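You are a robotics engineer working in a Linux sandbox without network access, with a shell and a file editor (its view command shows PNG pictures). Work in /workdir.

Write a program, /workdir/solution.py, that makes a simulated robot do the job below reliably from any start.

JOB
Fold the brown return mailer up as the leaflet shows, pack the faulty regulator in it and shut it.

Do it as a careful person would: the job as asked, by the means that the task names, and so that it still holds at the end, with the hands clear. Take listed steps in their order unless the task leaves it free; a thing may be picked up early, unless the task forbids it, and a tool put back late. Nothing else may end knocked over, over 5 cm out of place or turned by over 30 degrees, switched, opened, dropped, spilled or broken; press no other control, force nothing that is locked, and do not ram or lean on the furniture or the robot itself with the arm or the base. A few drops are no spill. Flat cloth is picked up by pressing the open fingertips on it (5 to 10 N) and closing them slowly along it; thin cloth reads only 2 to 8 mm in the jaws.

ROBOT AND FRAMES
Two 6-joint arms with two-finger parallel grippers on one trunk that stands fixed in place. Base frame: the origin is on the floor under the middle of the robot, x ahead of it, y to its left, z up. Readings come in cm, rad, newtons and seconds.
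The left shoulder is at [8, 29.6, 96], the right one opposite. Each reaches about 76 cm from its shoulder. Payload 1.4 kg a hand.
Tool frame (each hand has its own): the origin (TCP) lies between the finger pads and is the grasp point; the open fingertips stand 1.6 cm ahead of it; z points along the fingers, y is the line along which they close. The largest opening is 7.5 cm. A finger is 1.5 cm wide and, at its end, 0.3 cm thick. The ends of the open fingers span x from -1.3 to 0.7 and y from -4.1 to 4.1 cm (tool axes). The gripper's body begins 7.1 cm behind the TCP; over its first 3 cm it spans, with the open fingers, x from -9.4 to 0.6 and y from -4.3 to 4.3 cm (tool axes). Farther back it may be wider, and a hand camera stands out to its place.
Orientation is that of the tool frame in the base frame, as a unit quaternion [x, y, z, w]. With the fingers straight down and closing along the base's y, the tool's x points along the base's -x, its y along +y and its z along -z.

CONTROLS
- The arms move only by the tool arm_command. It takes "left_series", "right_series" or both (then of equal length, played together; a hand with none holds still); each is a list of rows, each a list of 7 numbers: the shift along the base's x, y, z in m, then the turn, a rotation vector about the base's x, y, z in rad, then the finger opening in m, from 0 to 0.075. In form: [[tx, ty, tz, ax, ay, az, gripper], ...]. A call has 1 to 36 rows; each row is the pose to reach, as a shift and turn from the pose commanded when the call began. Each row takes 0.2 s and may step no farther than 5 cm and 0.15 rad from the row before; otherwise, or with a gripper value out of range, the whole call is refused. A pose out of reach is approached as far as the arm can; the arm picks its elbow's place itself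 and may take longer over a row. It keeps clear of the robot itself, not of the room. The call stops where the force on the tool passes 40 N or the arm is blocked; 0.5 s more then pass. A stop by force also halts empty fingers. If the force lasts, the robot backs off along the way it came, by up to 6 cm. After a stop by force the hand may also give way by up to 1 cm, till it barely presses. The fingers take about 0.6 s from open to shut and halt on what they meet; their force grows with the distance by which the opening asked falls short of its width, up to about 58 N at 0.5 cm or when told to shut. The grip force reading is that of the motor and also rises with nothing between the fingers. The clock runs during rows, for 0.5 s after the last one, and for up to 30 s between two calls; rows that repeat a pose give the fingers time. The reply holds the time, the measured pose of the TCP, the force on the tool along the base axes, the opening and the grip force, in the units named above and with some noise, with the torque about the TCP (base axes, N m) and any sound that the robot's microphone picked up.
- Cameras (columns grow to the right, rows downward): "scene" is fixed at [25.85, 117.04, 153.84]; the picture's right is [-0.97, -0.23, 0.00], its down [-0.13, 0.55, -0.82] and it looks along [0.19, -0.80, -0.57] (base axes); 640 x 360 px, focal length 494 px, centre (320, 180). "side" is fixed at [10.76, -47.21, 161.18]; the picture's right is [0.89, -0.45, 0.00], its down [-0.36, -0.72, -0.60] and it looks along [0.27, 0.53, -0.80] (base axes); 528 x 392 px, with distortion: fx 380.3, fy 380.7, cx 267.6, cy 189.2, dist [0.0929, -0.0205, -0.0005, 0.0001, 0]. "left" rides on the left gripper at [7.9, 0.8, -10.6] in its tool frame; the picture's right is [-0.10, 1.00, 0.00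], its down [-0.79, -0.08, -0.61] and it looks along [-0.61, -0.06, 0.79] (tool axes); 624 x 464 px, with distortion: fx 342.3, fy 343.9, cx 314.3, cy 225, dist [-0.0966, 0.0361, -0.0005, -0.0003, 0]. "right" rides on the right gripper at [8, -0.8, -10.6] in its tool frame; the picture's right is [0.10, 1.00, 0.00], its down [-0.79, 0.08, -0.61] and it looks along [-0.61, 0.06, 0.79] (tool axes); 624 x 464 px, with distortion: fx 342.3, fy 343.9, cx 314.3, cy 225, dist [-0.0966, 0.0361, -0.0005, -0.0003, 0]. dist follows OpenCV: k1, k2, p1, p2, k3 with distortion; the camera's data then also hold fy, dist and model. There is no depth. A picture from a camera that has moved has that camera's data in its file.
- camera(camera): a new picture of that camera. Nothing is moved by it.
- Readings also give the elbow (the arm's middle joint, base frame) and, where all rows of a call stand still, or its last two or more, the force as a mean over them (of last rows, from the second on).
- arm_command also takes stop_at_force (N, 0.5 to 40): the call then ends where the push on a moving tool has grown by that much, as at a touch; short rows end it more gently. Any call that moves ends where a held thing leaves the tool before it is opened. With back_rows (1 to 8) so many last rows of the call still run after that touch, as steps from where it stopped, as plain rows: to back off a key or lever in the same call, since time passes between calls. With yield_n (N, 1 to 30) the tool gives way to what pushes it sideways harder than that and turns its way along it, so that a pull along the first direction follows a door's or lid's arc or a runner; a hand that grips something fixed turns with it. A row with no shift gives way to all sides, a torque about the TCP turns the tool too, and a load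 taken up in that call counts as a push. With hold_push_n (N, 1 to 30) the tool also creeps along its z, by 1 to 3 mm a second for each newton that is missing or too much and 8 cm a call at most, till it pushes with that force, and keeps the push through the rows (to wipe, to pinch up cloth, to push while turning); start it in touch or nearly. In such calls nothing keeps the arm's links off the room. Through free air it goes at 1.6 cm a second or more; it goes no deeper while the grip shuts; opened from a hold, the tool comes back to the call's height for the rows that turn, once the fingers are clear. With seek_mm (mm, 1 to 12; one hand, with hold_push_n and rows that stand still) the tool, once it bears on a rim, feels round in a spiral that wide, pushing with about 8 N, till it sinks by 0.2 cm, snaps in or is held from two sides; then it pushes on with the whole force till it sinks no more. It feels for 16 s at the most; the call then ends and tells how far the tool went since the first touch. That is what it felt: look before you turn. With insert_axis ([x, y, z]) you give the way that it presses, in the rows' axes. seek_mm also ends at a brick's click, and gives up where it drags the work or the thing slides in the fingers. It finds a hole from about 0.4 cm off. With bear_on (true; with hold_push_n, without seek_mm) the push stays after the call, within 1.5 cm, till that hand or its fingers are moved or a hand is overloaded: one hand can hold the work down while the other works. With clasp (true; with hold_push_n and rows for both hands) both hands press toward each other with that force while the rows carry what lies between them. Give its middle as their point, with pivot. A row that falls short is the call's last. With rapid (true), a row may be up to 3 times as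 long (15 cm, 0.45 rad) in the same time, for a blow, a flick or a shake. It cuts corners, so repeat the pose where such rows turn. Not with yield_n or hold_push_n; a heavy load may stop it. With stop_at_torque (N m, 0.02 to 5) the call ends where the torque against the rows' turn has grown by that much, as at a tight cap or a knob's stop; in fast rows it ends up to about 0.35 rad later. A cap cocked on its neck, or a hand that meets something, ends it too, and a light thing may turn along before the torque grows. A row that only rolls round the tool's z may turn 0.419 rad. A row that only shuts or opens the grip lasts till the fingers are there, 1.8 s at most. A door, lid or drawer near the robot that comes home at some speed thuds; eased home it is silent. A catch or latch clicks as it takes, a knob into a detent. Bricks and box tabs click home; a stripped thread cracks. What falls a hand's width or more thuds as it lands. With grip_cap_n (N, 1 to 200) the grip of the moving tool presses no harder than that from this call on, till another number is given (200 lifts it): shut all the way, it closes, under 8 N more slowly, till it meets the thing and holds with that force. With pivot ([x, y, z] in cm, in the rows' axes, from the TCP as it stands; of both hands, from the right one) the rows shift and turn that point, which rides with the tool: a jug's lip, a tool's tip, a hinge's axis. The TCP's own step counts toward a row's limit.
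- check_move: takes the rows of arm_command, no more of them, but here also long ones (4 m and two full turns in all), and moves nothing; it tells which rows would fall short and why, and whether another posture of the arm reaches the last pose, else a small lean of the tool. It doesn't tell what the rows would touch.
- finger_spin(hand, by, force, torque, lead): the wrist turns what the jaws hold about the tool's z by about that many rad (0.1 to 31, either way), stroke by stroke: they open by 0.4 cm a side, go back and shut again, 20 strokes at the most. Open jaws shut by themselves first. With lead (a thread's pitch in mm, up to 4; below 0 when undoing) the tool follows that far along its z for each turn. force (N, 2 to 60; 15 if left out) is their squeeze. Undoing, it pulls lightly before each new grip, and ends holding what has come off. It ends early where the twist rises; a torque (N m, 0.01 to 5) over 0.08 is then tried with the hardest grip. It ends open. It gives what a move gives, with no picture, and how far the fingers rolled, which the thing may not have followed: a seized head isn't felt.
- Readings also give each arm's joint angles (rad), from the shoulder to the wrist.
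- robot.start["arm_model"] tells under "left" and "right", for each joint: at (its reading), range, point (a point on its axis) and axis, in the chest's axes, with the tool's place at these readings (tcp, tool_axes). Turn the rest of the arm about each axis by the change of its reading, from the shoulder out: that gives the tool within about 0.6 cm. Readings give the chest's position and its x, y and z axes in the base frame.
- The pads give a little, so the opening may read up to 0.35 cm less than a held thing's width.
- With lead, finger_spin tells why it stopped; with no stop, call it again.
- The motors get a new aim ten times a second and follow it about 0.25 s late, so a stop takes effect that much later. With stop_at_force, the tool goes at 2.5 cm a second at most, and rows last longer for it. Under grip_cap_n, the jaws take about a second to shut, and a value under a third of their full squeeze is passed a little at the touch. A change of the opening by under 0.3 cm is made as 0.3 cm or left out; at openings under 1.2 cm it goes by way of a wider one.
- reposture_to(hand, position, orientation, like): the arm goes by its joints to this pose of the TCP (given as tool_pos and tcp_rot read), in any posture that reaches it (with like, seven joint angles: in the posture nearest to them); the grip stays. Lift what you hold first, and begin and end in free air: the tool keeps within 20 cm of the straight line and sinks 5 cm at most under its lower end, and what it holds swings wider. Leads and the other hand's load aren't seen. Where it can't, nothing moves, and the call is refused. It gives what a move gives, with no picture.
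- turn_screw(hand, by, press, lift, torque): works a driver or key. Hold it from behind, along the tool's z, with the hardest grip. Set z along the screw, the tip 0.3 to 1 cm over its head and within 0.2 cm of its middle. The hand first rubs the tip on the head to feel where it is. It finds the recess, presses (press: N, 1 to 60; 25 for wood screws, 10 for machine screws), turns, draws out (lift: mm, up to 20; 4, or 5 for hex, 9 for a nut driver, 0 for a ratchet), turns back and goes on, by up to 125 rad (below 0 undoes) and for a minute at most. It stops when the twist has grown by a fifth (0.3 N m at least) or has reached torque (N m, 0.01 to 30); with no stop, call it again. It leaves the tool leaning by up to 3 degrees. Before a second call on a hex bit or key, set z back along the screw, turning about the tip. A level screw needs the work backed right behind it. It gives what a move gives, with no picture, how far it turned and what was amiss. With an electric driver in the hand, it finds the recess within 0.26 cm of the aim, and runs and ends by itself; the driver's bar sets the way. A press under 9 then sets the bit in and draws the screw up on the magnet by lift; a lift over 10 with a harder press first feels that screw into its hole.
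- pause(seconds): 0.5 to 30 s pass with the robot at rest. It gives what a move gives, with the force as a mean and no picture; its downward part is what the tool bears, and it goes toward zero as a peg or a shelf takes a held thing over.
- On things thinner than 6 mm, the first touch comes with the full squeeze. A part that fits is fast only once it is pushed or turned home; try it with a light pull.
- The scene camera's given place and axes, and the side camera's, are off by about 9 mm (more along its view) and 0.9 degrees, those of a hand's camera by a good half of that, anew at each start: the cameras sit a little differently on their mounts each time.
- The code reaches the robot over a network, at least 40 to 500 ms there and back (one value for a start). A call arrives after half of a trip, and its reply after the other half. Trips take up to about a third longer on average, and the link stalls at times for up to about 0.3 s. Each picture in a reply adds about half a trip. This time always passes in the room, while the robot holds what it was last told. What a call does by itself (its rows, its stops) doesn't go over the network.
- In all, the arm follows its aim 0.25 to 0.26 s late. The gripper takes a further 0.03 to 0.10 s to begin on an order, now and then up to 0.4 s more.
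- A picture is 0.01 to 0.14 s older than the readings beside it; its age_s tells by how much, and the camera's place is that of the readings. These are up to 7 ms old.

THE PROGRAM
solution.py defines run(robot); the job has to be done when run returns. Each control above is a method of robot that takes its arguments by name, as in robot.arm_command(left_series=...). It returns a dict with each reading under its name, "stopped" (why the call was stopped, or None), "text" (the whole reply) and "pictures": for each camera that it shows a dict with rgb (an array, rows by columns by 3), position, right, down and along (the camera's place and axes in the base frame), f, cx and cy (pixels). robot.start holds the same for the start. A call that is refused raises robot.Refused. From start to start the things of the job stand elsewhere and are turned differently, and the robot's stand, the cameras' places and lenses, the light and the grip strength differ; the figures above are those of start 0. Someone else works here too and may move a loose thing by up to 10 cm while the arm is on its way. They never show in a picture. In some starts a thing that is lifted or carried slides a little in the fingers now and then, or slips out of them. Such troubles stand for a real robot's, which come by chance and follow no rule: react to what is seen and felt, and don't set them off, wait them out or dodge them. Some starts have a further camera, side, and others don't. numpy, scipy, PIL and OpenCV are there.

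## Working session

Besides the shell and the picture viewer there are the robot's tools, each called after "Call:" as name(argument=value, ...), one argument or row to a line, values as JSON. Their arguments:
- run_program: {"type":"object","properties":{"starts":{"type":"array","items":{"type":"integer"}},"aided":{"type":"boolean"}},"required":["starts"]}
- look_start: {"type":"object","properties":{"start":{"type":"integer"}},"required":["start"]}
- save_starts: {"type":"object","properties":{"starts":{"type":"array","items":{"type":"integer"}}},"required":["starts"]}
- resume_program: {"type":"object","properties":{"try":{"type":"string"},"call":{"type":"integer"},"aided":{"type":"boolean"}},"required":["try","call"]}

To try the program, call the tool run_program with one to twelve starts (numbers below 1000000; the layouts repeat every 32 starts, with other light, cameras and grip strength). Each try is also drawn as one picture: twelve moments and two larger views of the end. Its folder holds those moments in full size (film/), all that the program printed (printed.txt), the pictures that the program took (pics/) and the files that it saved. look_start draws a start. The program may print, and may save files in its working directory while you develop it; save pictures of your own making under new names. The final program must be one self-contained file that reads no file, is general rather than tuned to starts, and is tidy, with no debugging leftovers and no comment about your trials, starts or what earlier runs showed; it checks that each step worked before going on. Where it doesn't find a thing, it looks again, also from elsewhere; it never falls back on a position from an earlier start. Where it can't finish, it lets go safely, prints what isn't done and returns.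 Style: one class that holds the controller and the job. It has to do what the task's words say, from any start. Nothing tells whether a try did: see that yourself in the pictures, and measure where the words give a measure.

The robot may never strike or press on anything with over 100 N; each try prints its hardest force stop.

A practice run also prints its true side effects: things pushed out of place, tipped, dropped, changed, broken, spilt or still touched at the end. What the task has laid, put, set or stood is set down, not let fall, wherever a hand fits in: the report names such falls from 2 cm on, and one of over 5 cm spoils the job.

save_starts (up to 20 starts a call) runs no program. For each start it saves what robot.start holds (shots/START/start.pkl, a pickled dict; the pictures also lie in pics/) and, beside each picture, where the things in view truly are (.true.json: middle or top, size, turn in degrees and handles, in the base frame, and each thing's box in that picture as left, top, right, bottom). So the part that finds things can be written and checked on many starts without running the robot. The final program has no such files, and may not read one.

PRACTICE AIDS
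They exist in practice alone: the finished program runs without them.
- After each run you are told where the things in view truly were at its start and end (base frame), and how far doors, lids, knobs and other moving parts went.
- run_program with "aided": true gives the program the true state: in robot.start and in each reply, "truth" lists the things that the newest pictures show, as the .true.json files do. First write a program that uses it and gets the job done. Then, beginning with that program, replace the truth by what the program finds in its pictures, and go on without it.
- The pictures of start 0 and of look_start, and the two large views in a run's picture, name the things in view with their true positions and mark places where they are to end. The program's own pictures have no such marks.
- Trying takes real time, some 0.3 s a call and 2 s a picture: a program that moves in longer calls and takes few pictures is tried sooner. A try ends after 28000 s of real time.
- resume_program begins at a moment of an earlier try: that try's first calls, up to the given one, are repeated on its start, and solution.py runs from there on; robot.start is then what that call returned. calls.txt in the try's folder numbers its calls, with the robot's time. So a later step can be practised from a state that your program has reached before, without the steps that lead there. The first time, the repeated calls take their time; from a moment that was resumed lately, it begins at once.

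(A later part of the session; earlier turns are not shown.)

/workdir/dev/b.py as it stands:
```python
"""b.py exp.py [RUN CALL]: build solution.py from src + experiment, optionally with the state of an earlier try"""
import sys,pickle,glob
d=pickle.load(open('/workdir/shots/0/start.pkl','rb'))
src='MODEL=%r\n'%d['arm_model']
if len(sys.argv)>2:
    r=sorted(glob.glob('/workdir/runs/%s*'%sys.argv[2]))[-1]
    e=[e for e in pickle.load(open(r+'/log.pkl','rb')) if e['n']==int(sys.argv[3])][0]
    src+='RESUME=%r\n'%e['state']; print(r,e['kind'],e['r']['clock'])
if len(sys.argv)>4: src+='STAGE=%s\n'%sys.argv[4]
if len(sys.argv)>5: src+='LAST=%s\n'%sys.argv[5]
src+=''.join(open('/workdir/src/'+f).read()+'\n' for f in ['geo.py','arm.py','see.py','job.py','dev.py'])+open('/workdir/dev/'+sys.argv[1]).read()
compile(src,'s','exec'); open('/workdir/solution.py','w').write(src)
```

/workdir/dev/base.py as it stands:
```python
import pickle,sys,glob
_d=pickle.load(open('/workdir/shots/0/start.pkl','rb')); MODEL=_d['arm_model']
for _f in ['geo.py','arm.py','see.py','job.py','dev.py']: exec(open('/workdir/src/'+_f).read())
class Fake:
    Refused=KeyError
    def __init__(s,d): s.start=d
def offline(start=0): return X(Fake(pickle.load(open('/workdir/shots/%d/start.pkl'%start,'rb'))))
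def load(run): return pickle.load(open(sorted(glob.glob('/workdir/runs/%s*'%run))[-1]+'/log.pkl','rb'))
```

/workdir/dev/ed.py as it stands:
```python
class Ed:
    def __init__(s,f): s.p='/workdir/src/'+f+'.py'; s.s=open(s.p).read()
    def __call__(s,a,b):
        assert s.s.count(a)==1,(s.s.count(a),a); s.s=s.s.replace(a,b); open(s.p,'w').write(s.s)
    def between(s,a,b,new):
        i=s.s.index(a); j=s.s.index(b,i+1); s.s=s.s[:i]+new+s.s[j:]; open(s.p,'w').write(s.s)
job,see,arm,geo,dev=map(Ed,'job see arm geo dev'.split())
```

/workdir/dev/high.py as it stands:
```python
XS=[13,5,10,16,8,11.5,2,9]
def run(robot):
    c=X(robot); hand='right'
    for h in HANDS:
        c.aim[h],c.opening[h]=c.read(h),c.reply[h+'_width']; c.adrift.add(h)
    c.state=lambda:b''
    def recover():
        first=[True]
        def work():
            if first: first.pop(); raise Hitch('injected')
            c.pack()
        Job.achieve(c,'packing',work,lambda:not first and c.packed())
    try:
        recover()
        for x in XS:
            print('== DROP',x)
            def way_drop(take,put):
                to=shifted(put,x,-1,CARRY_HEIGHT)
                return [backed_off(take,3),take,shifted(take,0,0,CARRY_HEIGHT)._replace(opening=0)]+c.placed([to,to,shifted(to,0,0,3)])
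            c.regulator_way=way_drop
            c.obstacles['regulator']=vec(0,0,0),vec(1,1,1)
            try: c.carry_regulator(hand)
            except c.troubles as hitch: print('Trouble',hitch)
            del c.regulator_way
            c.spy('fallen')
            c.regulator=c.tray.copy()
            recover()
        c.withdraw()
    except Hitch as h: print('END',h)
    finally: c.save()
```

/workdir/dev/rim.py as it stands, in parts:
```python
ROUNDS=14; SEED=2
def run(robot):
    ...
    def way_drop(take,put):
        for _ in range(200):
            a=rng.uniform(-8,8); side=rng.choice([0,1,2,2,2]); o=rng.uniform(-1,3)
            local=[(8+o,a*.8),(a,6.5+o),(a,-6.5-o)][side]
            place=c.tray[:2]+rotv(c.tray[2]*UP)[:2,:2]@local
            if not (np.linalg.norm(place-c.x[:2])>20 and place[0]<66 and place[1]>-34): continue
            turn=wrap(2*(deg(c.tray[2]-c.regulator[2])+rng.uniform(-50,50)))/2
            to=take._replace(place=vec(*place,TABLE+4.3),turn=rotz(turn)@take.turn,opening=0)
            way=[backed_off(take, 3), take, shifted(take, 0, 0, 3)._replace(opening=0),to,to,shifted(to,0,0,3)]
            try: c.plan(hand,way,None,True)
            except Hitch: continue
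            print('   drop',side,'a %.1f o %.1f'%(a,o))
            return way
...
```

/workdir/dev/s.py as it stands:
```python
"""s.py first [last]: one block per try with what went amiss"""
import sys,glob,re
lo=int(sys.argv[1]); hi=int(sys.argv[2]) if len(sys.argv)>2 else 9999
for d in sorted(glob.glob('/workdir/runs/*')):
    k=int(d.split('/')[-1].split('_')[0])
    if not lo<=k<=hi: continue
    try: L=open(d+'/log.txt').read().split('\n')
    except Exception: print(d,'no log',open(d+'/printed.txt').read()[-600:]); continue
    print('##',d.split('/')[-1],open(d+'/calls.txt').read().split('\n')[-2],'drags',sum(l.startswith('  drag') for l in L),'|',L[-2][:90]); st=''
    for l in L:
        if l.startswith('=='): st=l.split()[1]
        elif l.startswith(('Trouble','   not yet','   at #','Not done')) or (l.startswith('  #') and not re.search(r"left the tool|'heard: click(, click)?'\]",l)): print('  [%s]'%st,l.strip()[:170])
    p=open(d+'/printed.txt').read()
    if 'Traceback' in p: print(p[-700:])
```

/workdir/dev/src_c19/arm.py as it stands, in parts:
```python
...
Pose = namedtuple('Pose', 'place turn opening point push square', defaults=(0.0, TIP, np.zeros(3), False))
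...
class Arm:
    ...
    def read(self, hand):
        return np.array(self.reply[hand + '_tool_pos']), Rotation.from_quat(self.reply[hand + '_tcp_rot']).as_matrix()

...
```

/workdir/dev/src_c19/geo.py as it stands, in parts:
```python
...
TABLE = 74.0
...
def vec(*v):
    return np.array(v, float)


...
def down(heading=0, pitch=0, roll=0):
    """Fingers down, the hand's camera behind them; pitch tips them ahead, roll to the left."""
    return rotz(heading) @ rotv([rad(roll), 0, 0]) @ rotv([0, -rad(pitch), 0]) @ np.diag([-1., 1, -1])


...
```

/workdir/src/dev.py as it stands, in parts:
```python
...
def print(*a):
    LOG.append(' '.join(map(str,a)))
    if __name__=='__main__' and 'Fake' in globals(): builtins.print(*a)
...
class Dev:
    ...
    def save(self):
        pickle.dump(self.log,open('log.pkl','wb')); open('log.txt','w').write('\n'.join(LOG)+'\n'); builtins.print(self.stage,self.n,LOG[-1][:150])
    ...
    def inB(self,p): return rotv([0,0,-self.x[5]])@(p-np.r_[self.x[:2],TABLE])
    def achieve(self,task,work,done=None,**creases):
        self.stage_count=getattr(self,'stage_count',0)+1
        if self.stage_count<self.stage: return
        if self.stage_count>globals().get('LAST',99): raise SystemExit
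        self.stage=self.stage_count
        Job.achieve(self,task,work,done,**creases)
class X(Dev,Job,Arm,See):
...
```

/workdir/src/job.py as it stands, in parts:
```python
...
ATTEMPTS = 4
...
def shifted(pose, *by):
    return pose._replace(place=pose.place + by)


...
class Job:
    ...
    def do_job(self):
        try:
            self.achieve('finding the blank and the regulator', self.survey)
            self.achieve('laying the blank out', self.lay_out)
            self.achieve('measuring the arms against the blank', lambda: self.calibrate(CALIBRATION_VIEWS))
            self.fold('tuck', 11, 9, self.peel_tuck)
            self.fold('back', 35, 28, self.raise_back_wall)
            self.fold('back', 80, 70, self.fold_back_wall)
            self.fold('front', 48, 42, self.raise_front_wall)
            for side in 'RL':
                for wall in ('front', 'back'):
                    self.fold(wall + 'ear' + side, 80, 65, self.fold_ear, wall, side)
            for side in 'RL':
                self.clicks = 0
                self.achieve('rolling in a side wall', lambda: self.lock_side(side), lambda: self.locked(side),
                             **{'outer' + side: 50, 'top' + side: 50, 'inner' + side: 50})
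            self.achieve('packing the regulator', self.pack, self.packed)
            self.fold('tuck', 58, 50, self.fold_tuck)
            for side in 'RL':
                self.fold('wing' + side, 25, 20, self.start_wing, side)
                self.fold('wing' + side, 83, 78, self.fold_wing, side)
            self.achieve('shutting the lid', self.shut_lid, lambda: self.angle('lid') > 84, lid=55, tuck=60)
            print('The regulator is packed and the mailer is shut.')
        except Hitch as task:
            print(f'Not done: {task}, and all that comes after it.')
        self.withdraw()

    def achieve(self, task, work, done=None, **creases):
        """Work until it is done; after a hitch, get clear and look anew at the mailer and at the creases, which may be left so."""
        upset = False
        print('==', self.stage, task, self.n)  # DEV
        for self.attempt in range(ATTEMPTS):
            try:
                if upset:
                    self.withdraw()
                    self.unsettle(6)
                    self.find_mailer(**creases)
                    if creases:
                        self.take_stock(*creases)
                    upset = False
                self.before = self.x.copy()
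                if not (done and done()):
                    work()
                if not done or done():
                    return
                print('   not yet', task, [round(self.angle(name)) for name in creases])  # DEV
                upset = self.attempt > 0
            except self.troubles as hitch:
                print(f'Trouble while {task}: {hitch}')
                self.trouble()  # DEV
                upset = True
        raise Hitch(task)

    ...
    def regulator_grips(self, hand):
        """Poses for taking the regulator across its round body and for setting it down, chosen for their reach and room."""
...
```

Call:
resume_program(
  try="165_start200",
  call=293,
  aided=true,
)

```text
start 200: the program ran to its end; ended at 997 s after 93 calls; force stops 0; side effects: none; picture: runs/171_start200/film.png
truly, at the start (base frame, cm): brown return mailer middle [53.7, 15.4, 74.1], turned 26.0 degrees; faulty regulator middle [60.4, -29.6, 76.0], turned -99.0 degrees; brown return mailer inside top [53.5, 15.8, 74.3], turned 26.0 degrees; brown return mailer tuck flap middle [43.1, 37.2, 74.1], turned to -0.0 degrees (shut 90.0, open 0.0); brown return mailer left lid wing middle [37.3, 25.9, 74.1], turned to 0.0 degrees (shut 90.0, open 0.0); brown return mailer lid middle [46.5, 30.2, 74.1], turned to -0.0 degrees (shut 90.0, open 0.0); brown return mailer right lid wing middle [55.5, 34.8, 74.1], turned to 0.0 degrees (shut 90.0, open 0.0); brown return mailer left back ear middle [39.8, 17.7, 74.1], turned to 0.0 degrees (shut 90.0, open 0.0); brown return mailer back wall middle [50.1, 22.9, 74.1], turned to -0.0 degrees (shut 90.0, open 0.0)
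truly, at the end (base frame, cm): brown return mailer middle [45.4, 12.4, 74.1], turned -87.0 degrees; faulty regulator middle [49.0, -11.1, 75.6], turned -77.0 degrees; brown return mailer inside top [45.8, 12.4, 74.3], turned -87.0 degrees; regulator tray middle [60.7, -29.2, 74.7], turned -99.0 degrees; brown return mailer right outer wall middle [45.9, 3.0, 76.8], turned to 89.5 degrees (shut 90.0, open 0.0); brown return mailer right wall top middle [45.9, 3.4, 79.4], turned to 92.5 degrees (shut 90.0, open 0.0); brown return mailer right lid wing middle [51.7, 2.6, 85.1], turned to -0.2 degrees (shut 90.0, open 0.0); brown return mailer right inner wall middle [45.9, 3.8, 76.8], turned to 86.7 degrees (shut 90.0, open 0.0); brown return mailer back wall middle [51.1, 12.7, 76.8], turned to 90.0 degrees (shut 90.0, open 0.0); brown return mailer lid middle [51.2, 12.7, 84.9], turned to -1.2 degrees (shut 90.0, open 0.0); brown return mailer front wall middle [39.8, 12.1, 76.8], turned to 89.9 degrees (shut 90.0, open 0.0); brown return mailer left lid wing middle [50.7, 22.8, 85.1], turned to 0.1 degrees (shut 90.0, open 0.0); brown return mailer left wall top middle [45.0, 21.4, 79.4], turned to 93.3 degrees (shut 90.0, open 0.0); brown return mailer left front ear middle [41.8, 21.2, 76.7], turned to 89.5 degrees (shut 90.0, open 0.0); brown return mailer tuck flap middle [50.6, 12.6, 92.6], turned to 19.0 degrees (shut 90.0, open 0.0); brown return mailer left outer wall middle [45.0, 21.7, 76.8], turned to 89.5 degrees (shut 90.0, open 0.0)
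truly, parts that move: brown return mailer tuck flap turns from 90 (shut) to 0 (open) degrees: -0 at the start, -0 to 19 on the way, 19 at the end; brown return mailer left lid wing turns from 90 (shut) to 0 (open) degrees: 0 at the start, 0 to 0.1 on the way, 0.1 at the end; brown return mailer lid turns from 90 (shut) to 0 (open) degrees: -0 at the start, -1.2 to -0 on the way, -1.2 at the end; brown return mailer right lid wing turns from 90 (shut) to 0 (open) degrees: 0 at the start, -0.2 to 0 on the way, -0.2 at the end; brown return mailer left back ear turns from 90 (shut) to 0 (open) degrees: 0 at the start, 0 to 89.5 on the way, 89.5 at the end; brown return mailer back wall turns from 90 (shut) to 0 (open) degrees: -0 at the start, -0 to 90 on the way, 90 at the end; brown return mailer right outer wall turns from 90 (shut) to 0 (open) degrees: 89.5 at the start, 89.5 to 89.5 on the way, 89.5 at the end; brown return mailer right wall top turns from 90 (shut) to 0 (open) degrees: 92.5 at the start, 92.5 to 92.5 on the way, 92.5 at the end
14 379 END packing
```

```bash
cd /workdir; grep -v "plan right\|   label\| over w\| down w\|gains\|injected\|achieve>work\|beyond" runs/171_start200/log.txt | sed -e 's/tip \[[^]]*\] F \[[^]]*\]//' -e 's/\[1\.[0-9 ]* [12]\.[0-9 ]*\]//' -e 's/ reg \[6.*//' -e 's/|.*//' | cut -c1-130
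```

```text
== 14 packing 286
   at #286 work
#292 l (46.7 11.1 -89) err(1.3 -1.3 -1.9) tuck 19 
#296 r (45.9 11.4 -88) err(0.5 -1.0 -1.3)  
#302 reg [ 52.01 -23.94  70.71]  ([53.6, -23.1, 76.3], -102.0, 43)
#307 pushed w 7.49  fau [50.6, -20.9, 76.3] -91.0 t45
#314 reg [ 51.61 -21.49  88.02]  ([52.4, -20.5, 75.6], -92.0, 0)
#319 pushed w 7.49  fau [50.7, -19.6, 75.6] -80.0 t0
#326 reg [ 49.86 -20.58  99.45]  ([50.6, -19.6, 75.6], -80.0, 0)
#332 shut w 5.04  fau [50.6, -19.6, 75.6] -79.0 t0
  #333 ['stopped in row 5 (right hand): the held thing left the tool; the commanded pose is now the measured one']
Trouble while packing: stopped in row 5 (right hand): the held thing left the tool; the commanded pose is now the measured one
   at #333 work>pack>carry_regulator>move>go
#339 l (46.3 11.7 -89) err(0.9 -0.7 -2.0)  
#343 r (46.1 11.4 -89) err(0.7 -1.0 -1.7)  
#349 reg [ 49.88 -20.39 105.31]  ([50.7, -19.4, 75.6], -73.0, 0)
#355 shut w 5.04  fau [50.6, -19.3, 75.6] -73.0 t0
  #356 ['stopped in row 4 (right hand): the held thing left the tool; the commanded pose is now the measured one']
Trouble while packing: stopped in row 4 (right hand): the held thing left the tool; the commanded pose is now the measured one
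   at #356 work>pack>carry_regulator>move>go
#362 l (46.3 11.7 -89) err(0.9 -0.7 -2.1)  
#366 r (46.1 11.5 -89) err(0.7 -0.9 -1.9)  
#372 reg [ 49.56 -20.25 103.26]  ([50.3, -19.3, 75.6], -76.0, 0)
#378 shut w 0.0  fau [49.0, -11.1, 75.6] -77.0 t0
Trouble while packing: the fingers did not take the regulator by its body
   at #379 work>pack>carry_regulator
END packing
```

```bash
cd /workdir && grep -h "shut w\|label\|plan" runs/171_start200/log.txt | cut -c1-150; echo; grep -h "shut w" runs/170_start200/log.txt | cut -c1-120; python3 - <<'E'
exec(open('/workdir/dev/base.py').read())
import builtins
from PIL import Image, ImageDraw
L=load('171_start200')
for e in L:
    if e['n'] in (330,331,333,353,354,356,373,376,377,379):
        r=e['r']; builtins.print(e['n'],e['stack'][:3],r['clock'],r['right_tool_pos'],r['right_tcp_rot'],r['right_width'],r['right_grip_force'],r['right_contact_force'])
ps=[e for e in L if e['kind']=='pic' and e['n']>=326]
W,H=374,278
sel=[e for e in ps if e['n'] in (329,332,352,355,372,375,378)]
im=Image.new('RGB',(W*4,H*2))
for i,e in enumerate(sel):
    p=Image.fromarray(e['pic']['rgb']).resize((W,H)); ImageDraw.Draw(p).text((4,4),str(e['n']),fill='yellow'); im.paste(p,(i%4*W,i//4*H))
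    builtins.print(e['n'],e['r']['clock'],[(t['centre'],t['yaw']) for t in e['truth'] if 'faulty' in t['name'] and 'centre' in t])
im.save('/tmp/m.png')
E
```

```text
   label [ 49.92 -20.85   1.67] [ 49.86 -20.58   1.74]
   plan right None tilt 4 margin 0.80 gap -0.3 7 9
#332 shut w 5.04 tip [ 49.77 -20.63  75.37] F [-1.  -0.2  2.5] fau [50.6, -19.6, 75.6] -79.0 t0 reg [60.7, -29.2, 74.7] -99.0 t0
   label [ 49.94 -20.81   1.83] [ 49.88 -20.39   1.84]
   plan right None tilt 4 margin 0.68 gap -0.2 7 9
#355 shut w 5.04 tip [ 49.79 -20.4   75.41] F [ 0.2 -0.9 -0.3] fau [50.6, -19.3, 75.6] -73.0 t0 reg [60.7, -29.2, 74.7] -99.0 t0
   label [ 49.67 -20.7    1.77] [ 49.56 -20.25   1.8 ]
   plan right None tilt 4 margin 0.73 gap -0.2 7 9
#378 shut w 0.0 tip [ 49.53 -20.31  75.38] F [ 3.2 -1.1 -0.9] fau [49.0, -11.1, 75.6] -77.0 t0 reg [60.7, -29.2, 74.7] -99.0 t0

#329 shut w 5.04 tip [ 49.78 -20.19  75.44] F [-1.   0.5  1.4] fau [50.6, -19.7, 75.6] -78.0 t0 reg [60.7, -29.2, 74.7] 
#384 shut w 5.08 tip [ 63.39 -18.25  75.62] F [ 7.5 -0.3  3.7] fau [63.7, -17.9, 76.1] -109.0 t13 reg [60.6, -29.6, 74.7
#427 shut w 5.04 tip [ 49.64 -21.79  75.37] F [ 2.5 -0.9  2.7] fau [50.5, -21.1, 75.6] -81.0 t0 reg [61.0, -29.8, 74.7] 
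#455 shut w 5.04 tip [ 48.81 -27.08  75.39] F [ 3.  -1.1  2.1] fau [49.8, -26.4, 75.6] -77.0 t0 reg [61.1, -29.8, 74.7] 
#483 shut w 5.04 tip [ 47.79 -31.96  75.48] F [-2.2  0.1  2.2] fau [48.8, -31.3, 75.6] -86.0 t0 reg [61.1, -29.8, 74.7] 
#511 shut w 5.04 tip [ 48.97 -21.91  75.39] F [-4.6 -0.8  1.5] fau [49.9, -21.2, 75.6] -65.0 t0 reg [61.4, -29.9, 74.7] 
#539 shut w 5.04 tip [ 48.8  -27.09  75.47] F [-5.   1.2 -0.9] fau [49.8, -26.5, 75.6] -68.0 t0 reg [61.4, -29.9, 74.7] 
#567 shut w 5.08 tip [ 48.68 -27.26  75.14] F [-2.5  2.   0.3] fau [49.7, -26.7, 75.6] -71.0 t0 reg [61.4, -29.9, 74.7] 
#595 shut w 5.04 tip [ 50.6  -24.39  75.56] F [-2.2 -0.1  2.9] fau [51.5, -23.8, 75.6] -104.0 t0 reg [61.9, -30.1, 74.7]
#623 shut w 5.04 tip [ 51.53 -22.47  75.44] F [ 3.9 -0.9  3.1] fau [52.4, -21.9, 75.6] -72.0 t0 reg [62.6, -30.3, 74.7] 
#651 shut w 5.04 tip [ 50.77 -25.82  75.33] F [ 3.9 -1.8  2.3] fau [51.7, -25.1, 75.6] -76.0 t0 reg [62.7, -30.4, 74.7] 
#691 shut w 5.04 tip [ 51.73 -22.92  75.31] F [-0.9 -1.6  1.2] fau [52.5, -22.2, 75.6] -103.0 t0 reg [62.9, -30.5, 74.7]
#731 shut w 5.04 tip [ 52.86 -19.35  75.32] F [-2.3 -0.2  2.4] fau [53.6, -18.6, 75.6] -101.0 t0 reg [63.1, -30.5, 74.7]
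#759 shut w 5.04 tip [ 51.89 -27.62  75.43] F [ 4.6 -0.9  1.5] fau [52.9, -27.1, 75.6] -77.0 t0 reg [64.2, -30.9, 74.7] 
330 ['go', 'move', 'carry_regulator'] 907.0 [50.11, -20.1, 77.15] [-0.576, 0.725, 0.217, 0.309] 7.49 0.0 [1.0, -0.9, 0.8]
331 ['go', 'move', 'carry_regulator'] 909.0 [50.12, -20.12, 77.14] [-0.577, 0.724, 0.218, 0.31] 5.04 57.5 [-1.0, -0.2, 2.5]
333 ['go', 'move', 'carry_regulator'] 911.7 [49.68, -19.35, 79.8] [-0.573, 0.727, 0.219, 0.308] 0.0 39.8 [-0.5, 0.7, -1.4]
353 ['go', 'move', 'carry_regulator'] 949.3 [50.26, -19.85, 77.28] [-0.616, 0.692, 0.231, 0.297] 7.49 0.1 [0.2, -0.1, 1.2]
354 ['go', 'move', 'carry_regulator'] 951.1 [50.22, -19.87, 77.18] [-0.615, 0.693, 0.231, 0.299] 5.04 57.6 [0.2, -0.9, -0.3]
356 ['go', 'move', 'carry_regulator'] 953.9 [50.17, -19.85, 79.86] [-0.615, 0.694, 0.231, 0.296] 0.0 39.2 [0.9, 0.0, -0.2]
373 ['go', 'move', 'travel'] 987.1 [48.92, -24.86, 83.03] [-0.607, 0.719, 0.203, 0.27] 7.46 0.1 [7.8, -1.3, -1.7]
376 ['go', 'move', 'carry_regulator'] 991.8 [50.02, -19.74, 77.37] [-0.604, 0.703, 0.226, 0.301] 7.46 0.1 [-0.6, 0.2, 2.0]
377 ['go', 'move', 'carry_regulator'] 993.8 [49.9, -19.78, 77.19] [-0.603, 0.704, 0.227, 0.3] 0.0 44.6 [3.2, -1.1, -0.9]
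379 ['go', 'move', 'carry_regulator'] 996.6 [49.95, -19.76, 77.22] [-0.603, 0.704, 0.226, 0.301] 7.49 0.0 [2.3, -0.9, -0.5]
329 903.9 [([50.6, -19.6, 75.6], -80.0)]
332 909.0 [([50.6, -19.6, 75.6], -79.0)]
352 946.1 [([50.7, -19.4, 75.6], -73.0)]
355 951.1 [([50.6, -19.3, 75.6], -73.0)]
372 982.8 [([50.3, -19.3, 75.6], -76.0)]
375 988.6 [([50.3, -19.3, 75.6], -76.0)]
378 993.8 [([49.0, -11.1, 75.6], -77.0)]
```

View /tmp/m.png

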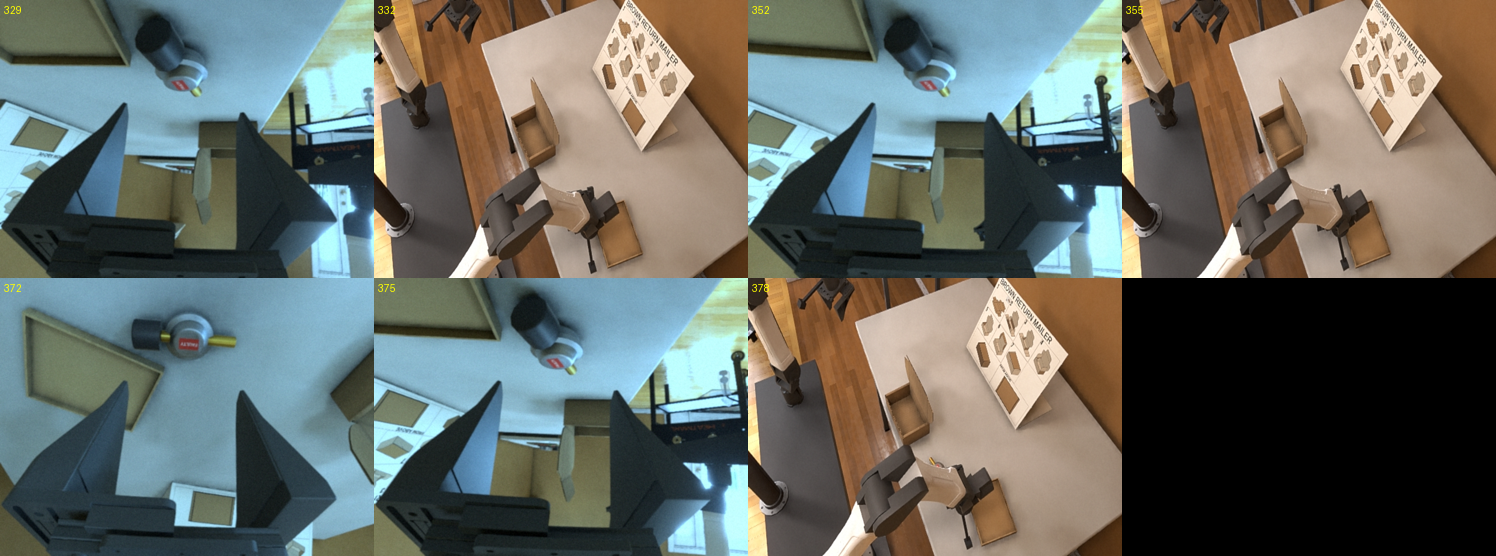

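```bash
cd /workdir && python3 - <<'E'
exec(open('/workdir/dev/ed.py').read())
job('''Pose(vec(*self.regulator[:2], TABLE + 1.3), down(''','''Pose(vec(*self.regulator[:2], TABLE + 0.8), down(''')
job('''Pose(vec(0, -0.3, 1.17), down(''','''Pose(vec(0, -0.3, 0.67), down(''')
job('''shifted(self.regulator_grips(hand)[0], 0, 0, 0.6)''','''shifted(self.regulator_grips(hand)[0], 0, 0, 1.1)''')
E
sed -i 's/TABLE+4.3/TABLE+3.8/' dev/rim.py; python3 dev/b.py high.py 167_start200 286 14
```

```text
/workdir/runs/167_start200 pic 809.1
```

Call:
resume_program(
  try="165_start200",
  call=293,
  aided=true,
)

```text
start 200: the program ran to its end; ended at 1248 s after 237 calls; force stops 0; side effects: faulty regulator was let fall 3 cm into its place; picture: runs/172_start200/film.png
truly, at the start (base frame, cm): brown return mailer middle [53.7, 15.4, 74.1], turned 26.0 degrees; faulty regulator middle [60.4, -29.6, 76.0], turned -99.0 degrees; brown return mailer inside top [53.5, 15.8, 74.3], turned 26.0 degrees; brown return mailer tuck flap middle [43.1, 37.2, 74.1], turned to -0.0 degrees (shut 90.0, open 0.0); brown return mailer left lid wing middle [37.3, 25.9, 74.1], turned to 0.0 degrees (shut 90.0, open 0.0); brown return mailer lid middle [46.5, 30.2, 74.1], turned to -0.0 degrees (shut 90.0, open 0.0); brown return mailer right lid wing middle [55.5, 34.8, 74.1], turned to 0.0 degrees (shut 90.0, open 0.0); brown return mailer left back ear middle [39.8, 17.7, 74.1], turned to 0.0 degrees (shut 90.0, open 0.0); brown return mailer back wall middle [50.1, 22.9, 74.1], turned to -0.0 degrees (shut 90.0, open 0.0)
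truly, at the end (base frame, cm): brown return mailer middle [45.0, 16.7, 74.1], turned -97.0 degrees; faulty regulator middle [41.9, 10.6, 78.7], turned -97.0 degrees; brown return mailer inside top [45.4, 16.6, 74.3], turned -97.0 degrees; brown return mailer right lid wing middle [49.8, 5.9, 85.1], turned to -0.2 degrees (shut 90.0, open 0.0); brown return mailer tuck flap middle [50.7, 16.0, 92.6], turned to 18.2 degrees (shut 90.0, open 0.0); brown return mailer right wall top middle [43.9, 7.7, 79.4], turned to 92.2 degrees (shut 90.0, open 0.0); brown return mailer lid middle [51.0, 16.0, 84.9], turned to -2.3 degrees (shut 90.0, open 0.0); brown return mailer right outer wall middle [43.9, 7.4, 76.8], turned to 89.5 degrees (shut 90.0, open 0.0); brown return mailer right inner wall middle [44.0, 8.1, 76.8], turned to 87.7 degrees (shut 90.0, open 0.0); brown return mailer back wall middle [50.6, 16.0, 76.8], turned to 89.1 degrees (shut 90.0, open 0.0); brown return mailer left lid wing middle [52.1, 26.0, 85.1], turned to 0.1 degrees (shut 90.0, open 0.0); brown return mailer front wall middle [39.3, 17.4, 76.8], turned to 89.4 degrees (shut 90.0, open 0.0); brown return mailer left wall top middle [46.0, 25.7, 79.4], turned to 92.8 degrees (shut 90.0, open 0.0); brown return mailer left front ear middle [42.8, 26.0, 76.7], turned to 89.5 degrees (shut 90.0, open 0.0); brown return mailer left outer wall middle [46.1, 26.0, 76.8], turned to 89.5 degrees (shut 90.0, open 0.0); brown return mailer left inner wall middle [46.0, 25.3, 76.8], turned to 86.4 degrees (shut 90.0, open 0.0)
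truly, parts that move: brown return mailer tuck flap turns from 90 (shut) to 0 (open) degrees: -0 at the start, -0 to 19 on the way, 18.2 at the end; brown return mailer left lid wing turns from 90 (shut) to 0 (open) degrees: 0 at the start, 0 to 0.1 on the way, 0.1 at the end; brown return mailer lid turns from 90 (shut) to 0 (open) degrees: -0 at the start, -11 to -0 on the way, -2.3 at the end; brown return mailer right lid wing turns from 90 (shut) to 0 (open) degrees: 0 at the start, -0.2 to 0 on the way, -0.2 at the end; brown return mailer left back ear turns from 90 (shut) to 0 (open) degrees: 0 at the start, 0 to 89.5 on the way, 89.5 at the end; brown return mailer back wall turns from 90 (shut) to 0 (open) degrees: -0 at the start, -0 to 90 on the way, 89.1 at the end; brown return mailer right outer wall turns from 90 (shut) to 0 (open) degrees: 89.5 at the start, 89.5 to 89.5 on the way, 89.5 at the end; brown return mailer right wall top turns from 90 (shut) to 0 (open) degrees: 92.5 at the start, 91.9 to 92.5 on the way, 92.2 at the end
14 523 END packing
```

```bash
cd /workdir; grep -v "plan right\|   label\| over w\| down w\|gains\|injected\|achieve>work\|beyond\|== 14\|at #.* work$" runs/172_start200/log.txt | sed -e 's/ F \[[^]]*\]//' -e 's/\[1\.[0-9 ]* [12]\.[0-9 ]*\]//' -e 's/ reg \[6.*//' -e 's/|.*//' | cut -c1-110
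```

```text
#292 l (46.6 11.1 -89) err(1.2 -1.3 -1.8) tuck 19 
#296 r (45.9 11.4 -89) err(0.5 -1.0 -1.4)  
#302 reg [ 52.02 -23.97  70.29]  ([53.6, -23.1, 76.3], -102.0, 43)
#307 pushed w 7.49 tip [ 48.93 -20.74  75.88] fau [50.7, -20.8, 76.3] -94.0 t45
#314 reg [ 52.07 -21.51  92.96]  ([52.9, -20.5, 75.6], -87.0, 0)
#319 pushed w 7.49 tip [ 48.23 -19.73  76.01] fau [50.6, -19.6, 75.6] -75.0 t0
#326 reg [ 49.74 -20.62 104.72]  ([50.6, -19.6, 75.6], -75.0, 0)
#332 shut w 5.08 tip [ 49.76 -20.68  74.95] fau [50.6, -19.6, 75.6] -73.0 t0
#342 reg [45.96 12.2  93.24]  ([45.5, 12.5, 75.9], -87.0, 0)
#345 r (45.5 11.7 -89) err(0.5 -1.0 -1.2)  
== DROP 13
#351 shut w 5.08 tip [46.15 12.46 75.24] fau [45.8, 12.5, 75.9] -89.0 t0
#356 fallen w 6.58 tip [44.39 -1.47 86.6 ] fau [43.5, 0.4, 75.6] -85.0 t0
#360 l (46.1 15.8 -98) err(1.0 -0.9 -2.0)  
#364 r (45.9 15.7 -98) err(0.8 -1.0 -2.1)  
#376 reg [43.61 -0.23 93.34]  ([43.5, 0.4, 75.6], -85.0, 0)
#385 reg [44.63 -8.51 94.95]  ([44.9, -7.8, 75.6], -85.0, 0)
#391 shut w 5.08 tip [44.65 -8.47 74.89] fau [45.0, -7.8, 75.6] -85.0 t0
#401 reg [46.26 16.57 80.16]  ([45.3, 16.8, 75.9], -98.0, 0)
#404 r (45.6 15.8 -100) err(0.8 -1.1 -1.5)  
== DROP 5
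#410 shut w 5.08 tip [46.47 16.81 75.39] fau [45.5, 16.7, 75.9] -98.0 t0
#415 fallen w 6.54 tip [43.52 11.12 86.33] fau [41.9, 10.6, 78.7] -97.0 t48
#420 l (45.8 15.9 -99) err(0.8 -0.8 -2.1)  
#424 r (45.8 15.8 -99) err(0.8 -0.9 -1.8)  
Trouble while packing: the regulator is not to be seen
   at #451 work>pack>find_regulator
#456 l (45.8 15.9 -99) err(0.8 -0.8 -1.9)  
#460 r (45.8 15.8 -99) err(0.8 -0.9 -1.7)  
Trouble while packing: the regulator is not to be seen
   at #487 work>pack>find_regulator
#492 l (45.8 16.0 -99) err(0.8 -0.7 -1.8)  
#496 r (45.8 15.9 -99) err(0.8 -0.8 -1.9)  
Trouble while packing: the regulator is not to be seen
   at #523 work>pack>find_regulator
END packing
```

```bash
cd /workdir && python3 - <<'E'
exec(open('/workdir/dev/ed.py').read())
job('''self.achieve('packing the regulator', self.pack, self.packed)''','''self.achieve('packing the regulator', self.pack, self.packed, 2 * ATTEMPTS)''')
job('''    def achieve(self, task, work, done=None, **creases):''','''    def achieve(self, task, work, done=None, attempts=ATTEMPTS, **creases):''')
job('''for self.attempt in range(ATTEMPTS):''','''for self.attempt in range(attempts):''')
dev('''    def achieve(self,task,work,done=None,**creases):''','''    def achieve(self,task,work,done=None,attempts=None,**creases):''')
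dev('''Job.achieve(self,task,work,done,**creases)''','''Job.achieve(self,task,work,done,attempts or ATTEMPTS,**creases)''')
s=open('/workdir/dev/rim.py').read()
s=s.replace('ROUNDS=14; SEED=2','ROUNDS=12; SEED=5').replace('side=rng.choice([0,1,2,2,2]); o=rng.uniform(-1,3)','side=rng.choice([0,0,1,1,2,2]); o=rng.uniform(-2.5,2)').replace('rng.uniform(-50,50)','rng.uniform(-60,60)')
open('/workdir/dev/rim.py','w').write(s)
E
python3 dev/b.py rim.py 167_start200 286 14
```

```text
/workdir/runs/167_start200 pic 809.1
```

Call:
resume_program(
  try="165_start200",
  call=293,
  aided=true,
)

```text
start 200: the program ran to its end; ended at 1519 s after 416 calls; force stops 0; side effects: none; picture: runs/173_start200/film.png
truly, at the start (base frame, cm): brown return mailer middle [53.7, 15.4, 74.1], turned 26.0 degrees; faulty regulator middle [60.4, -29.6, 76.0], turned -99.0 degrees; brown return mailer inside top [53.5, 15.8, 74.3], turned 26.0 degrees; brown return mailer tuck flap middle [43.1, 37.2, 74.1], turned to -0.0 degrees (shut 90.0, open 0.0); brown return mailer left lid wing middle [37.3, 25.9, 74.1], turned to 0.0 degrees (shut 90.0, open 0.0); brown return mailer lid middle [46.5, 30.2, 74.1], turned to -0.0 degrees (shut 90.0, open 0.0); brown return mailer right lid wing middle [55.5, 34.8, 74.1], turned to 0.0 degrees (shut 90.0, open 0.0); brown return mailer left back ear middle [39.8, 17.7, 74.1], turned to 0.0 degrees (shut 90.0, open 0.0); brown return mailer back wall middle [50.1, 22.9, 74.1], turned to -0.0 degrees (shut 90.0, open 0.0)
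truly, at the end (base frame, cm): brown return mailer middle [45.4, 12.4, 74.1], turned -87.0 degrees; faulty regulator middle [53.3, -23.2, 76.4], turned -126.0 degrees; brown return mailer inside top [45.8, 12.4, 74.3], turned -87.0 degrees; brown return mailer left lid wing middle [50.7, 22.8, 85.1], turned to 0.1 degrees (shut 90.0, open 0.0); brown return mailer left wall top middle [45.0, 21.4, 79.4], turned to 93.3 degrees (shut 90.0, open 0.0); brown return mailer left outer wall middle [45.0, 21.7, 76.8], turned to 89.5 degrees (shut 90.0, open 0.0); brown return mailer left inner wall middle [45.0, 21.0, 76.8], turned to 85.9 degrees (shut 90.0, open 0.0); regulator tray middle [61.9, -30.0, 74.7], turned -97.0 degrees; brown return mailer tuck flap middle [50.6, 12.6, 92.6], turned to 19.0 degrees (shut 90.0, open 0.0); brown return mailer front wall middle [39.8, 12.1, 76.8], turned to 89.9 degrees (shut 90.0, open 0.0); brown return mailer lid middle [51.2, 12.7, 84.9], turned to -1.2 degrees (shut 90.0, open 0.0)
truly, parts that move: brown return mailer tuck flap turns from 90 (shut) to 0 (open) degrees: -0 at the start, -0 to 19 on the way, 19 at the end; brown return mailer left lid wing turns from 90 (shut) to 0 (open) degrees: 0 at the start, 0 to 0.1 on the way, 0.1 at the end; brown return mailer lid turns from 90 (shut) to 0 (open) degrees: -0 at the start, -1.2 to -0 on the way, -1.2 at the end; brown return mailer right lid wing turns from 90 (shut) to 0 (open) degrees: 0 at the start, -0.2 to 0 on the way, -0.2 at the end; brown return mailer left back ear turns from 90 (shut) to 0 (open) degrees: 0 at the start, 0 to 89.5 on the way, 89.5 at the end; brown return mailer back wall turns from 90 (shut) to 0 (open) degrees: -0 at the start, -0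 to 90 on the way, 90 at the end; brown return mailer right outer wall turns from 90 (shut) to 0 (open) degrees: 89.5 at the start, 89.5 to 89.5 on the way, 89.5 at the end; brown return mailer right wall top turns from 90 (shut) to 0 (open) degrees: 92.5 at the start, 92.5 to 92.5 on the way, 92.5 at the end
14 702 #699 over w 5.08 tip [ 54.52 -24.57  77.51] F [-5.7 -1.4 -0.1] fau [55.3, -23.9, 78.0] -123.0 t1 reg [61.9, -30.0, 74.7] -97.0 t0
```

```bash
cd /workdir; grep -v "plan right\|   label\| over w\| down w\|gains\|pushed\|beyond" runs/173_start200/log.txt | sed -e 's/tip \[[0-9. ]* -[0-9.]* //' -e 's/\[1\.[0-9 ]* [12]\.[0-9 ]*\]//' -e 's/reg \[[^]]*\]  (/(/' | cut -c1-130
```

```text
#292 l (46.7 11.1 -89) err(1.3 -1.3 -1.8) tuck 19 |  884/3 91%331 s35 f0.67
== round 0
#299 ([53.6, -23.1, 76.3], -102.0, 43)
#311 ([52.7, -20.5, 75.6], -89.0, 0)
#323 ([50.8, -19.9, 75.6], -78.0, 0)
   drop 0 a 4.9 o -0.2
#329 shut w 5.08  74.98] F [ 3.3 -0.8  1.6] fau [50.6, -19.9, 75.6] -76.0 t0 reg [60.7, -29.2, 74.7] -99.0 t0
== round 1
#339 ([57.4, -21.7, 77.0], -122.0, 0)
#351 ([59.7, -26.5, 76.0], -140.0, 0)
   drop 2 a -7.1 o -0.8
#357 shut w 5.08  74.95] F [-0.8 -0.4  1.7] fau [59.6, -26.4, 76.0] -139.0 t0 reg [60.7, -29.2, 74.7] -99.0 t0
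== round 2
#367 ([53.5, -21.9, 76.2], -112.0, 30)
#379 ([50.7, -19.2, 75.6], -91.0, 0)
   drop 1 a -0.1 o -2.2
#385 shut w 5.08  74.95] F [-2.7 -0.7  0.7] fau [50.7, -19.1, 75.6] -90.0 t0 reg [60.7, -29.3, 74.7] -99.0 t0
== round 3
#395 ([64.7, -29.9, 76.0], -91.0, 0)
#407 ([61.1, -29.1, 76.0], -61.0, 0)
   drop 2 a 0.1 o -2.4
#413 shut w 5.11  74.6 ] F [ 9.5  3.7 -0.8] fau [61.1, -29.0, 76.0] -61.0 t1 reg [60.7, -29.3, 74.7] -99.0 t0
== round 4
#423 ([57.2, -28.6, 76.0], -55.0, 0)
#435 ([60.4, -28.4, 76.0], -92.0, 0)
   drop 2 a -2.1 o -0.7
#441 shut w 5.08   75.15] F [ 0.  -0.3  2.7] fau [60.4, -28.4, 76.0] -92.0 t0 reg [60.7, -29.3, 74.7] -99.0 t0
== round 5
#451 ([56.0, -26.6, 76.8], -50.0, 12)
#463 ([60.6, -25.7, 76.0], -95.0, 0)
   drop 2 a 0.9 o -1.4
#469 shut w 5.11  74.88] F [-7.3  0.4  1.5] fau [60.8, -25.8, 76.0] -96.0 t0 reg [60.7, -29.3, 74.7] -99.0 t0
== round 6
#479 reg [ 56.07 -30.6   96.49] [0.94 2.01] ([56.4, -29.8, 76.4], -78.0, 18)
#491 ([59.7, -30.7, 76.0], -123.0, 0)
   drop 2 a 2.8 o -0.4
#497 shut w 5.08  74.95] F [-2.1 -0.2  0.4] fau [59.6, -30.6, 76.0] -121.0 t0 reg [60.7, -29.3, 74.7] -99.0 t0
== round 7
#507 reg [ 48.78 -30.12  52.33] [0.79 2.01] ([50.9, -30.3, 76.4], -124.0, 66)
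#519 ([50.5, -28.4, 75.6], -137.0, 0)
#531 ([50.0, -26.8, 75.6], -129.0, 0)
#543 ([49.7, -26.1, 75.6], -125.0, 0)
#555 ([49.6, -25.7, 75.6], -123.0, 0)
   drop 2 a 2.3 o -2.0
#561 shut w 5.08   74.86] F [-0.6  0.1  3.8] fau [49.5, -25.6, 75.6] -121.0 t0 reg [60.7, -29.3, 74.7] -99.0 t0
== round 8
#571 reg [ 56.05 -31.76  93.46] [0.96 2.02] ([56.4, -30.9, 76.4], -79.0, 17)
#583 ([59.6, -31.9, 76.0], -107.0, 0)
   drop 2 a 2.2 o 1.1
#589 shut w 5.08  75.15] F [-1.  -0.1  1.7] fau [59.6, -31.9, 76.0] -106.0 t0 reg [61.4, -30.0, 74.7] -99.0 t0
== round 9
#599 ([51.7, -30.3, 75.8], -135.0, 7)
#611 ([51.0, -28.0, 75.6], -123.0, 0)
#623 ([50.6, -26.7, 75.6], -113.0, 0)
#635 ([50.0, -25.9, 75.6], -108.0, 0)
   drop 2 a 3.4 o 1.3
#641 shut w 5.08  74.85] F [-1.4  0.9  2.6] fau [50.0, -25.9, 75.6] -108.0 t0 reg [61.4, -30.0, 74.7] -99.0 t0
== round 10
#651 ([52.5, -32.5, 75.7], -115.0, 2)
#663 ([50.6, -30.4, 75.6], -101.0, 0)
   drop 2 a -8.0 o 0.3
#669 shut w 5.08  75.  ] F [-0.2  0.9  0.9] fau [50.4, -30.3, 75.6] -99.0 t0 reg [61.9, -30.0, 74.7] -97.0 t0
== round 11
#679 ([53.3, -21.8, 75.6], -95.0, 0)
#691 ([51.0, -20.7, 75.6], -82.0, 0)
   drop 2 a -5.8 o -0.1
#697 shut w 5.08  75.12] F [-2.1 -0.6  1.6] fau [50.9, -20.7, 75.6] -81.0 t0 reg [61.9, -30.0, 74.7] -97.0 t0
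```

```bash
cd /workdir && python3 - <<'E'
exec(open('/workdir/dev/ed.py').read())
job('''way * (7.5 - abs(beyond)) * begin''','''way * (8 - abs(beyond)) * begin''')
E
python3 dev/final.py && cp solution.py dev/final_174.py && rm -rf dev/src_c20 && cp -r src dev/src_c20 && diff dev/final_164.py solution.py; python3 -m pyflakes solution.py 2>&1 | head
```

```text
1784 lines; longest 140 over 140: 0 unused: ['__init__', 'run']
374c374
<             self.achieve('packing the regulator', self.pack, self.packed)
---
>             self.achieve('packing the regulator', self.pack, self.packed, 2 * ATTEMPTS)
385c385
<     def achieve(self, task, work, done=None, **creases):
---
>     def achieve(self, task, work, done=None, attempts=ATTEMPTS, **creases):
388c388
<         for self.attempt in range(ATTEMPTS):
---
>         for self.attempt in range(attempts):
568a569,573
>     def beyond_tray(self, places):
>         """How far places lie outside the tray's rim."""
>         beyond = np.abs((places - self.tray[:2]) @ rotv(self.tray[2] * UP)[:2, :2]) - TRAY_HALF
>         return np.linalg.norm(np.maximum(beyond, 0), axis=-1) + np.minimum(beyond.max(-1), 0)
> 
572,574c577
<         beyond = np.abs((places - self.tray[:2]) @ rotv(self.tray[2] * UP)[:2, :2]) - TRAY_HALF
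<         tray = np.linalg.norm(np.maximum(beyond, 0), axis=-1) + np.minimum(beyond.max(-1), 0)
<         return np.minimum(tray, self.edge + CLEAR_DEPTH - places[..., 0]).min(-1)
---
>         return np.minimum(self.beyond_tray(places), self.edge + CLEAR_DEPTH - places[..., 0]).min(-1)
989,990c992,993
<             return (Pose(vec(*self.regulator[:2], TABLE + 1.3), down(deg(self.regulator[2]) + turned + skew, pitch), 7.5),
<                     Pose(vec(0, -0.3, 1.17), down(180 + skew - twist, pitch)))
---
>             return (Pose(vec(*self.regulator[:2], TABLE + 0.8), down(deg(self.regulator[2]) + turned + skew, pitch), 7.5),
>                     Pose(vec(0, -0.3, 0.67), down(180 + skew - twist, pitch)))
1017a1021,1022
>         if self.attempt == 0:
>             self.tray = self.regulator
1018a1024
>             self.slide_off_rim(hand)
1023a1030,1049
>     def slide_off_rim(self, hand):
>         """On or beside the tray's rim the regulator would roll over in the jaws, so an open finger first pushes it clear."""
>         for _ in range(4):
>             beyond = self.beyond_tray(self.regulator[:2])
>             if not -4.2 < beyond < 4.8:
>                 return
>             begin = shifted(self.regulator_grips(hand)[0], 0, 0, 1.1)
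>             ends = [shifted(begin, *way * (8 - abs(beyond)) * begin.turn[:, 1]) for way in (1, -1)]
>             gains = [np.sign(beyond) * (self.beyond_tray(end.place[:2]) - beyond) for end in ends]
>             if max(gains) < 1:
>                 return
>             end = ends[np.argmax(gains)]
>             self.travel(hand, self.plan(hand, [backed_off(begin, 8)], None, True)[0])
>             del self.obstacles['regulator']
>             near, *push, clear = self.plan(hand, [backed_off(begin, 3), begin, end, shifted(end, 0, 0, 5)], None, True)
>             self.move(hand, near, push[0], step=1.5)
>             self.move(hand, *push, step=0.7)
>             self.move(hand, clear, step=1.5)
>             self.find_regulator(end.place[:2])
> 
1040a1067
>             self.move(hand, *[(None, None, 7.5)] * 4)
python3.13: No module named pyflakes
```

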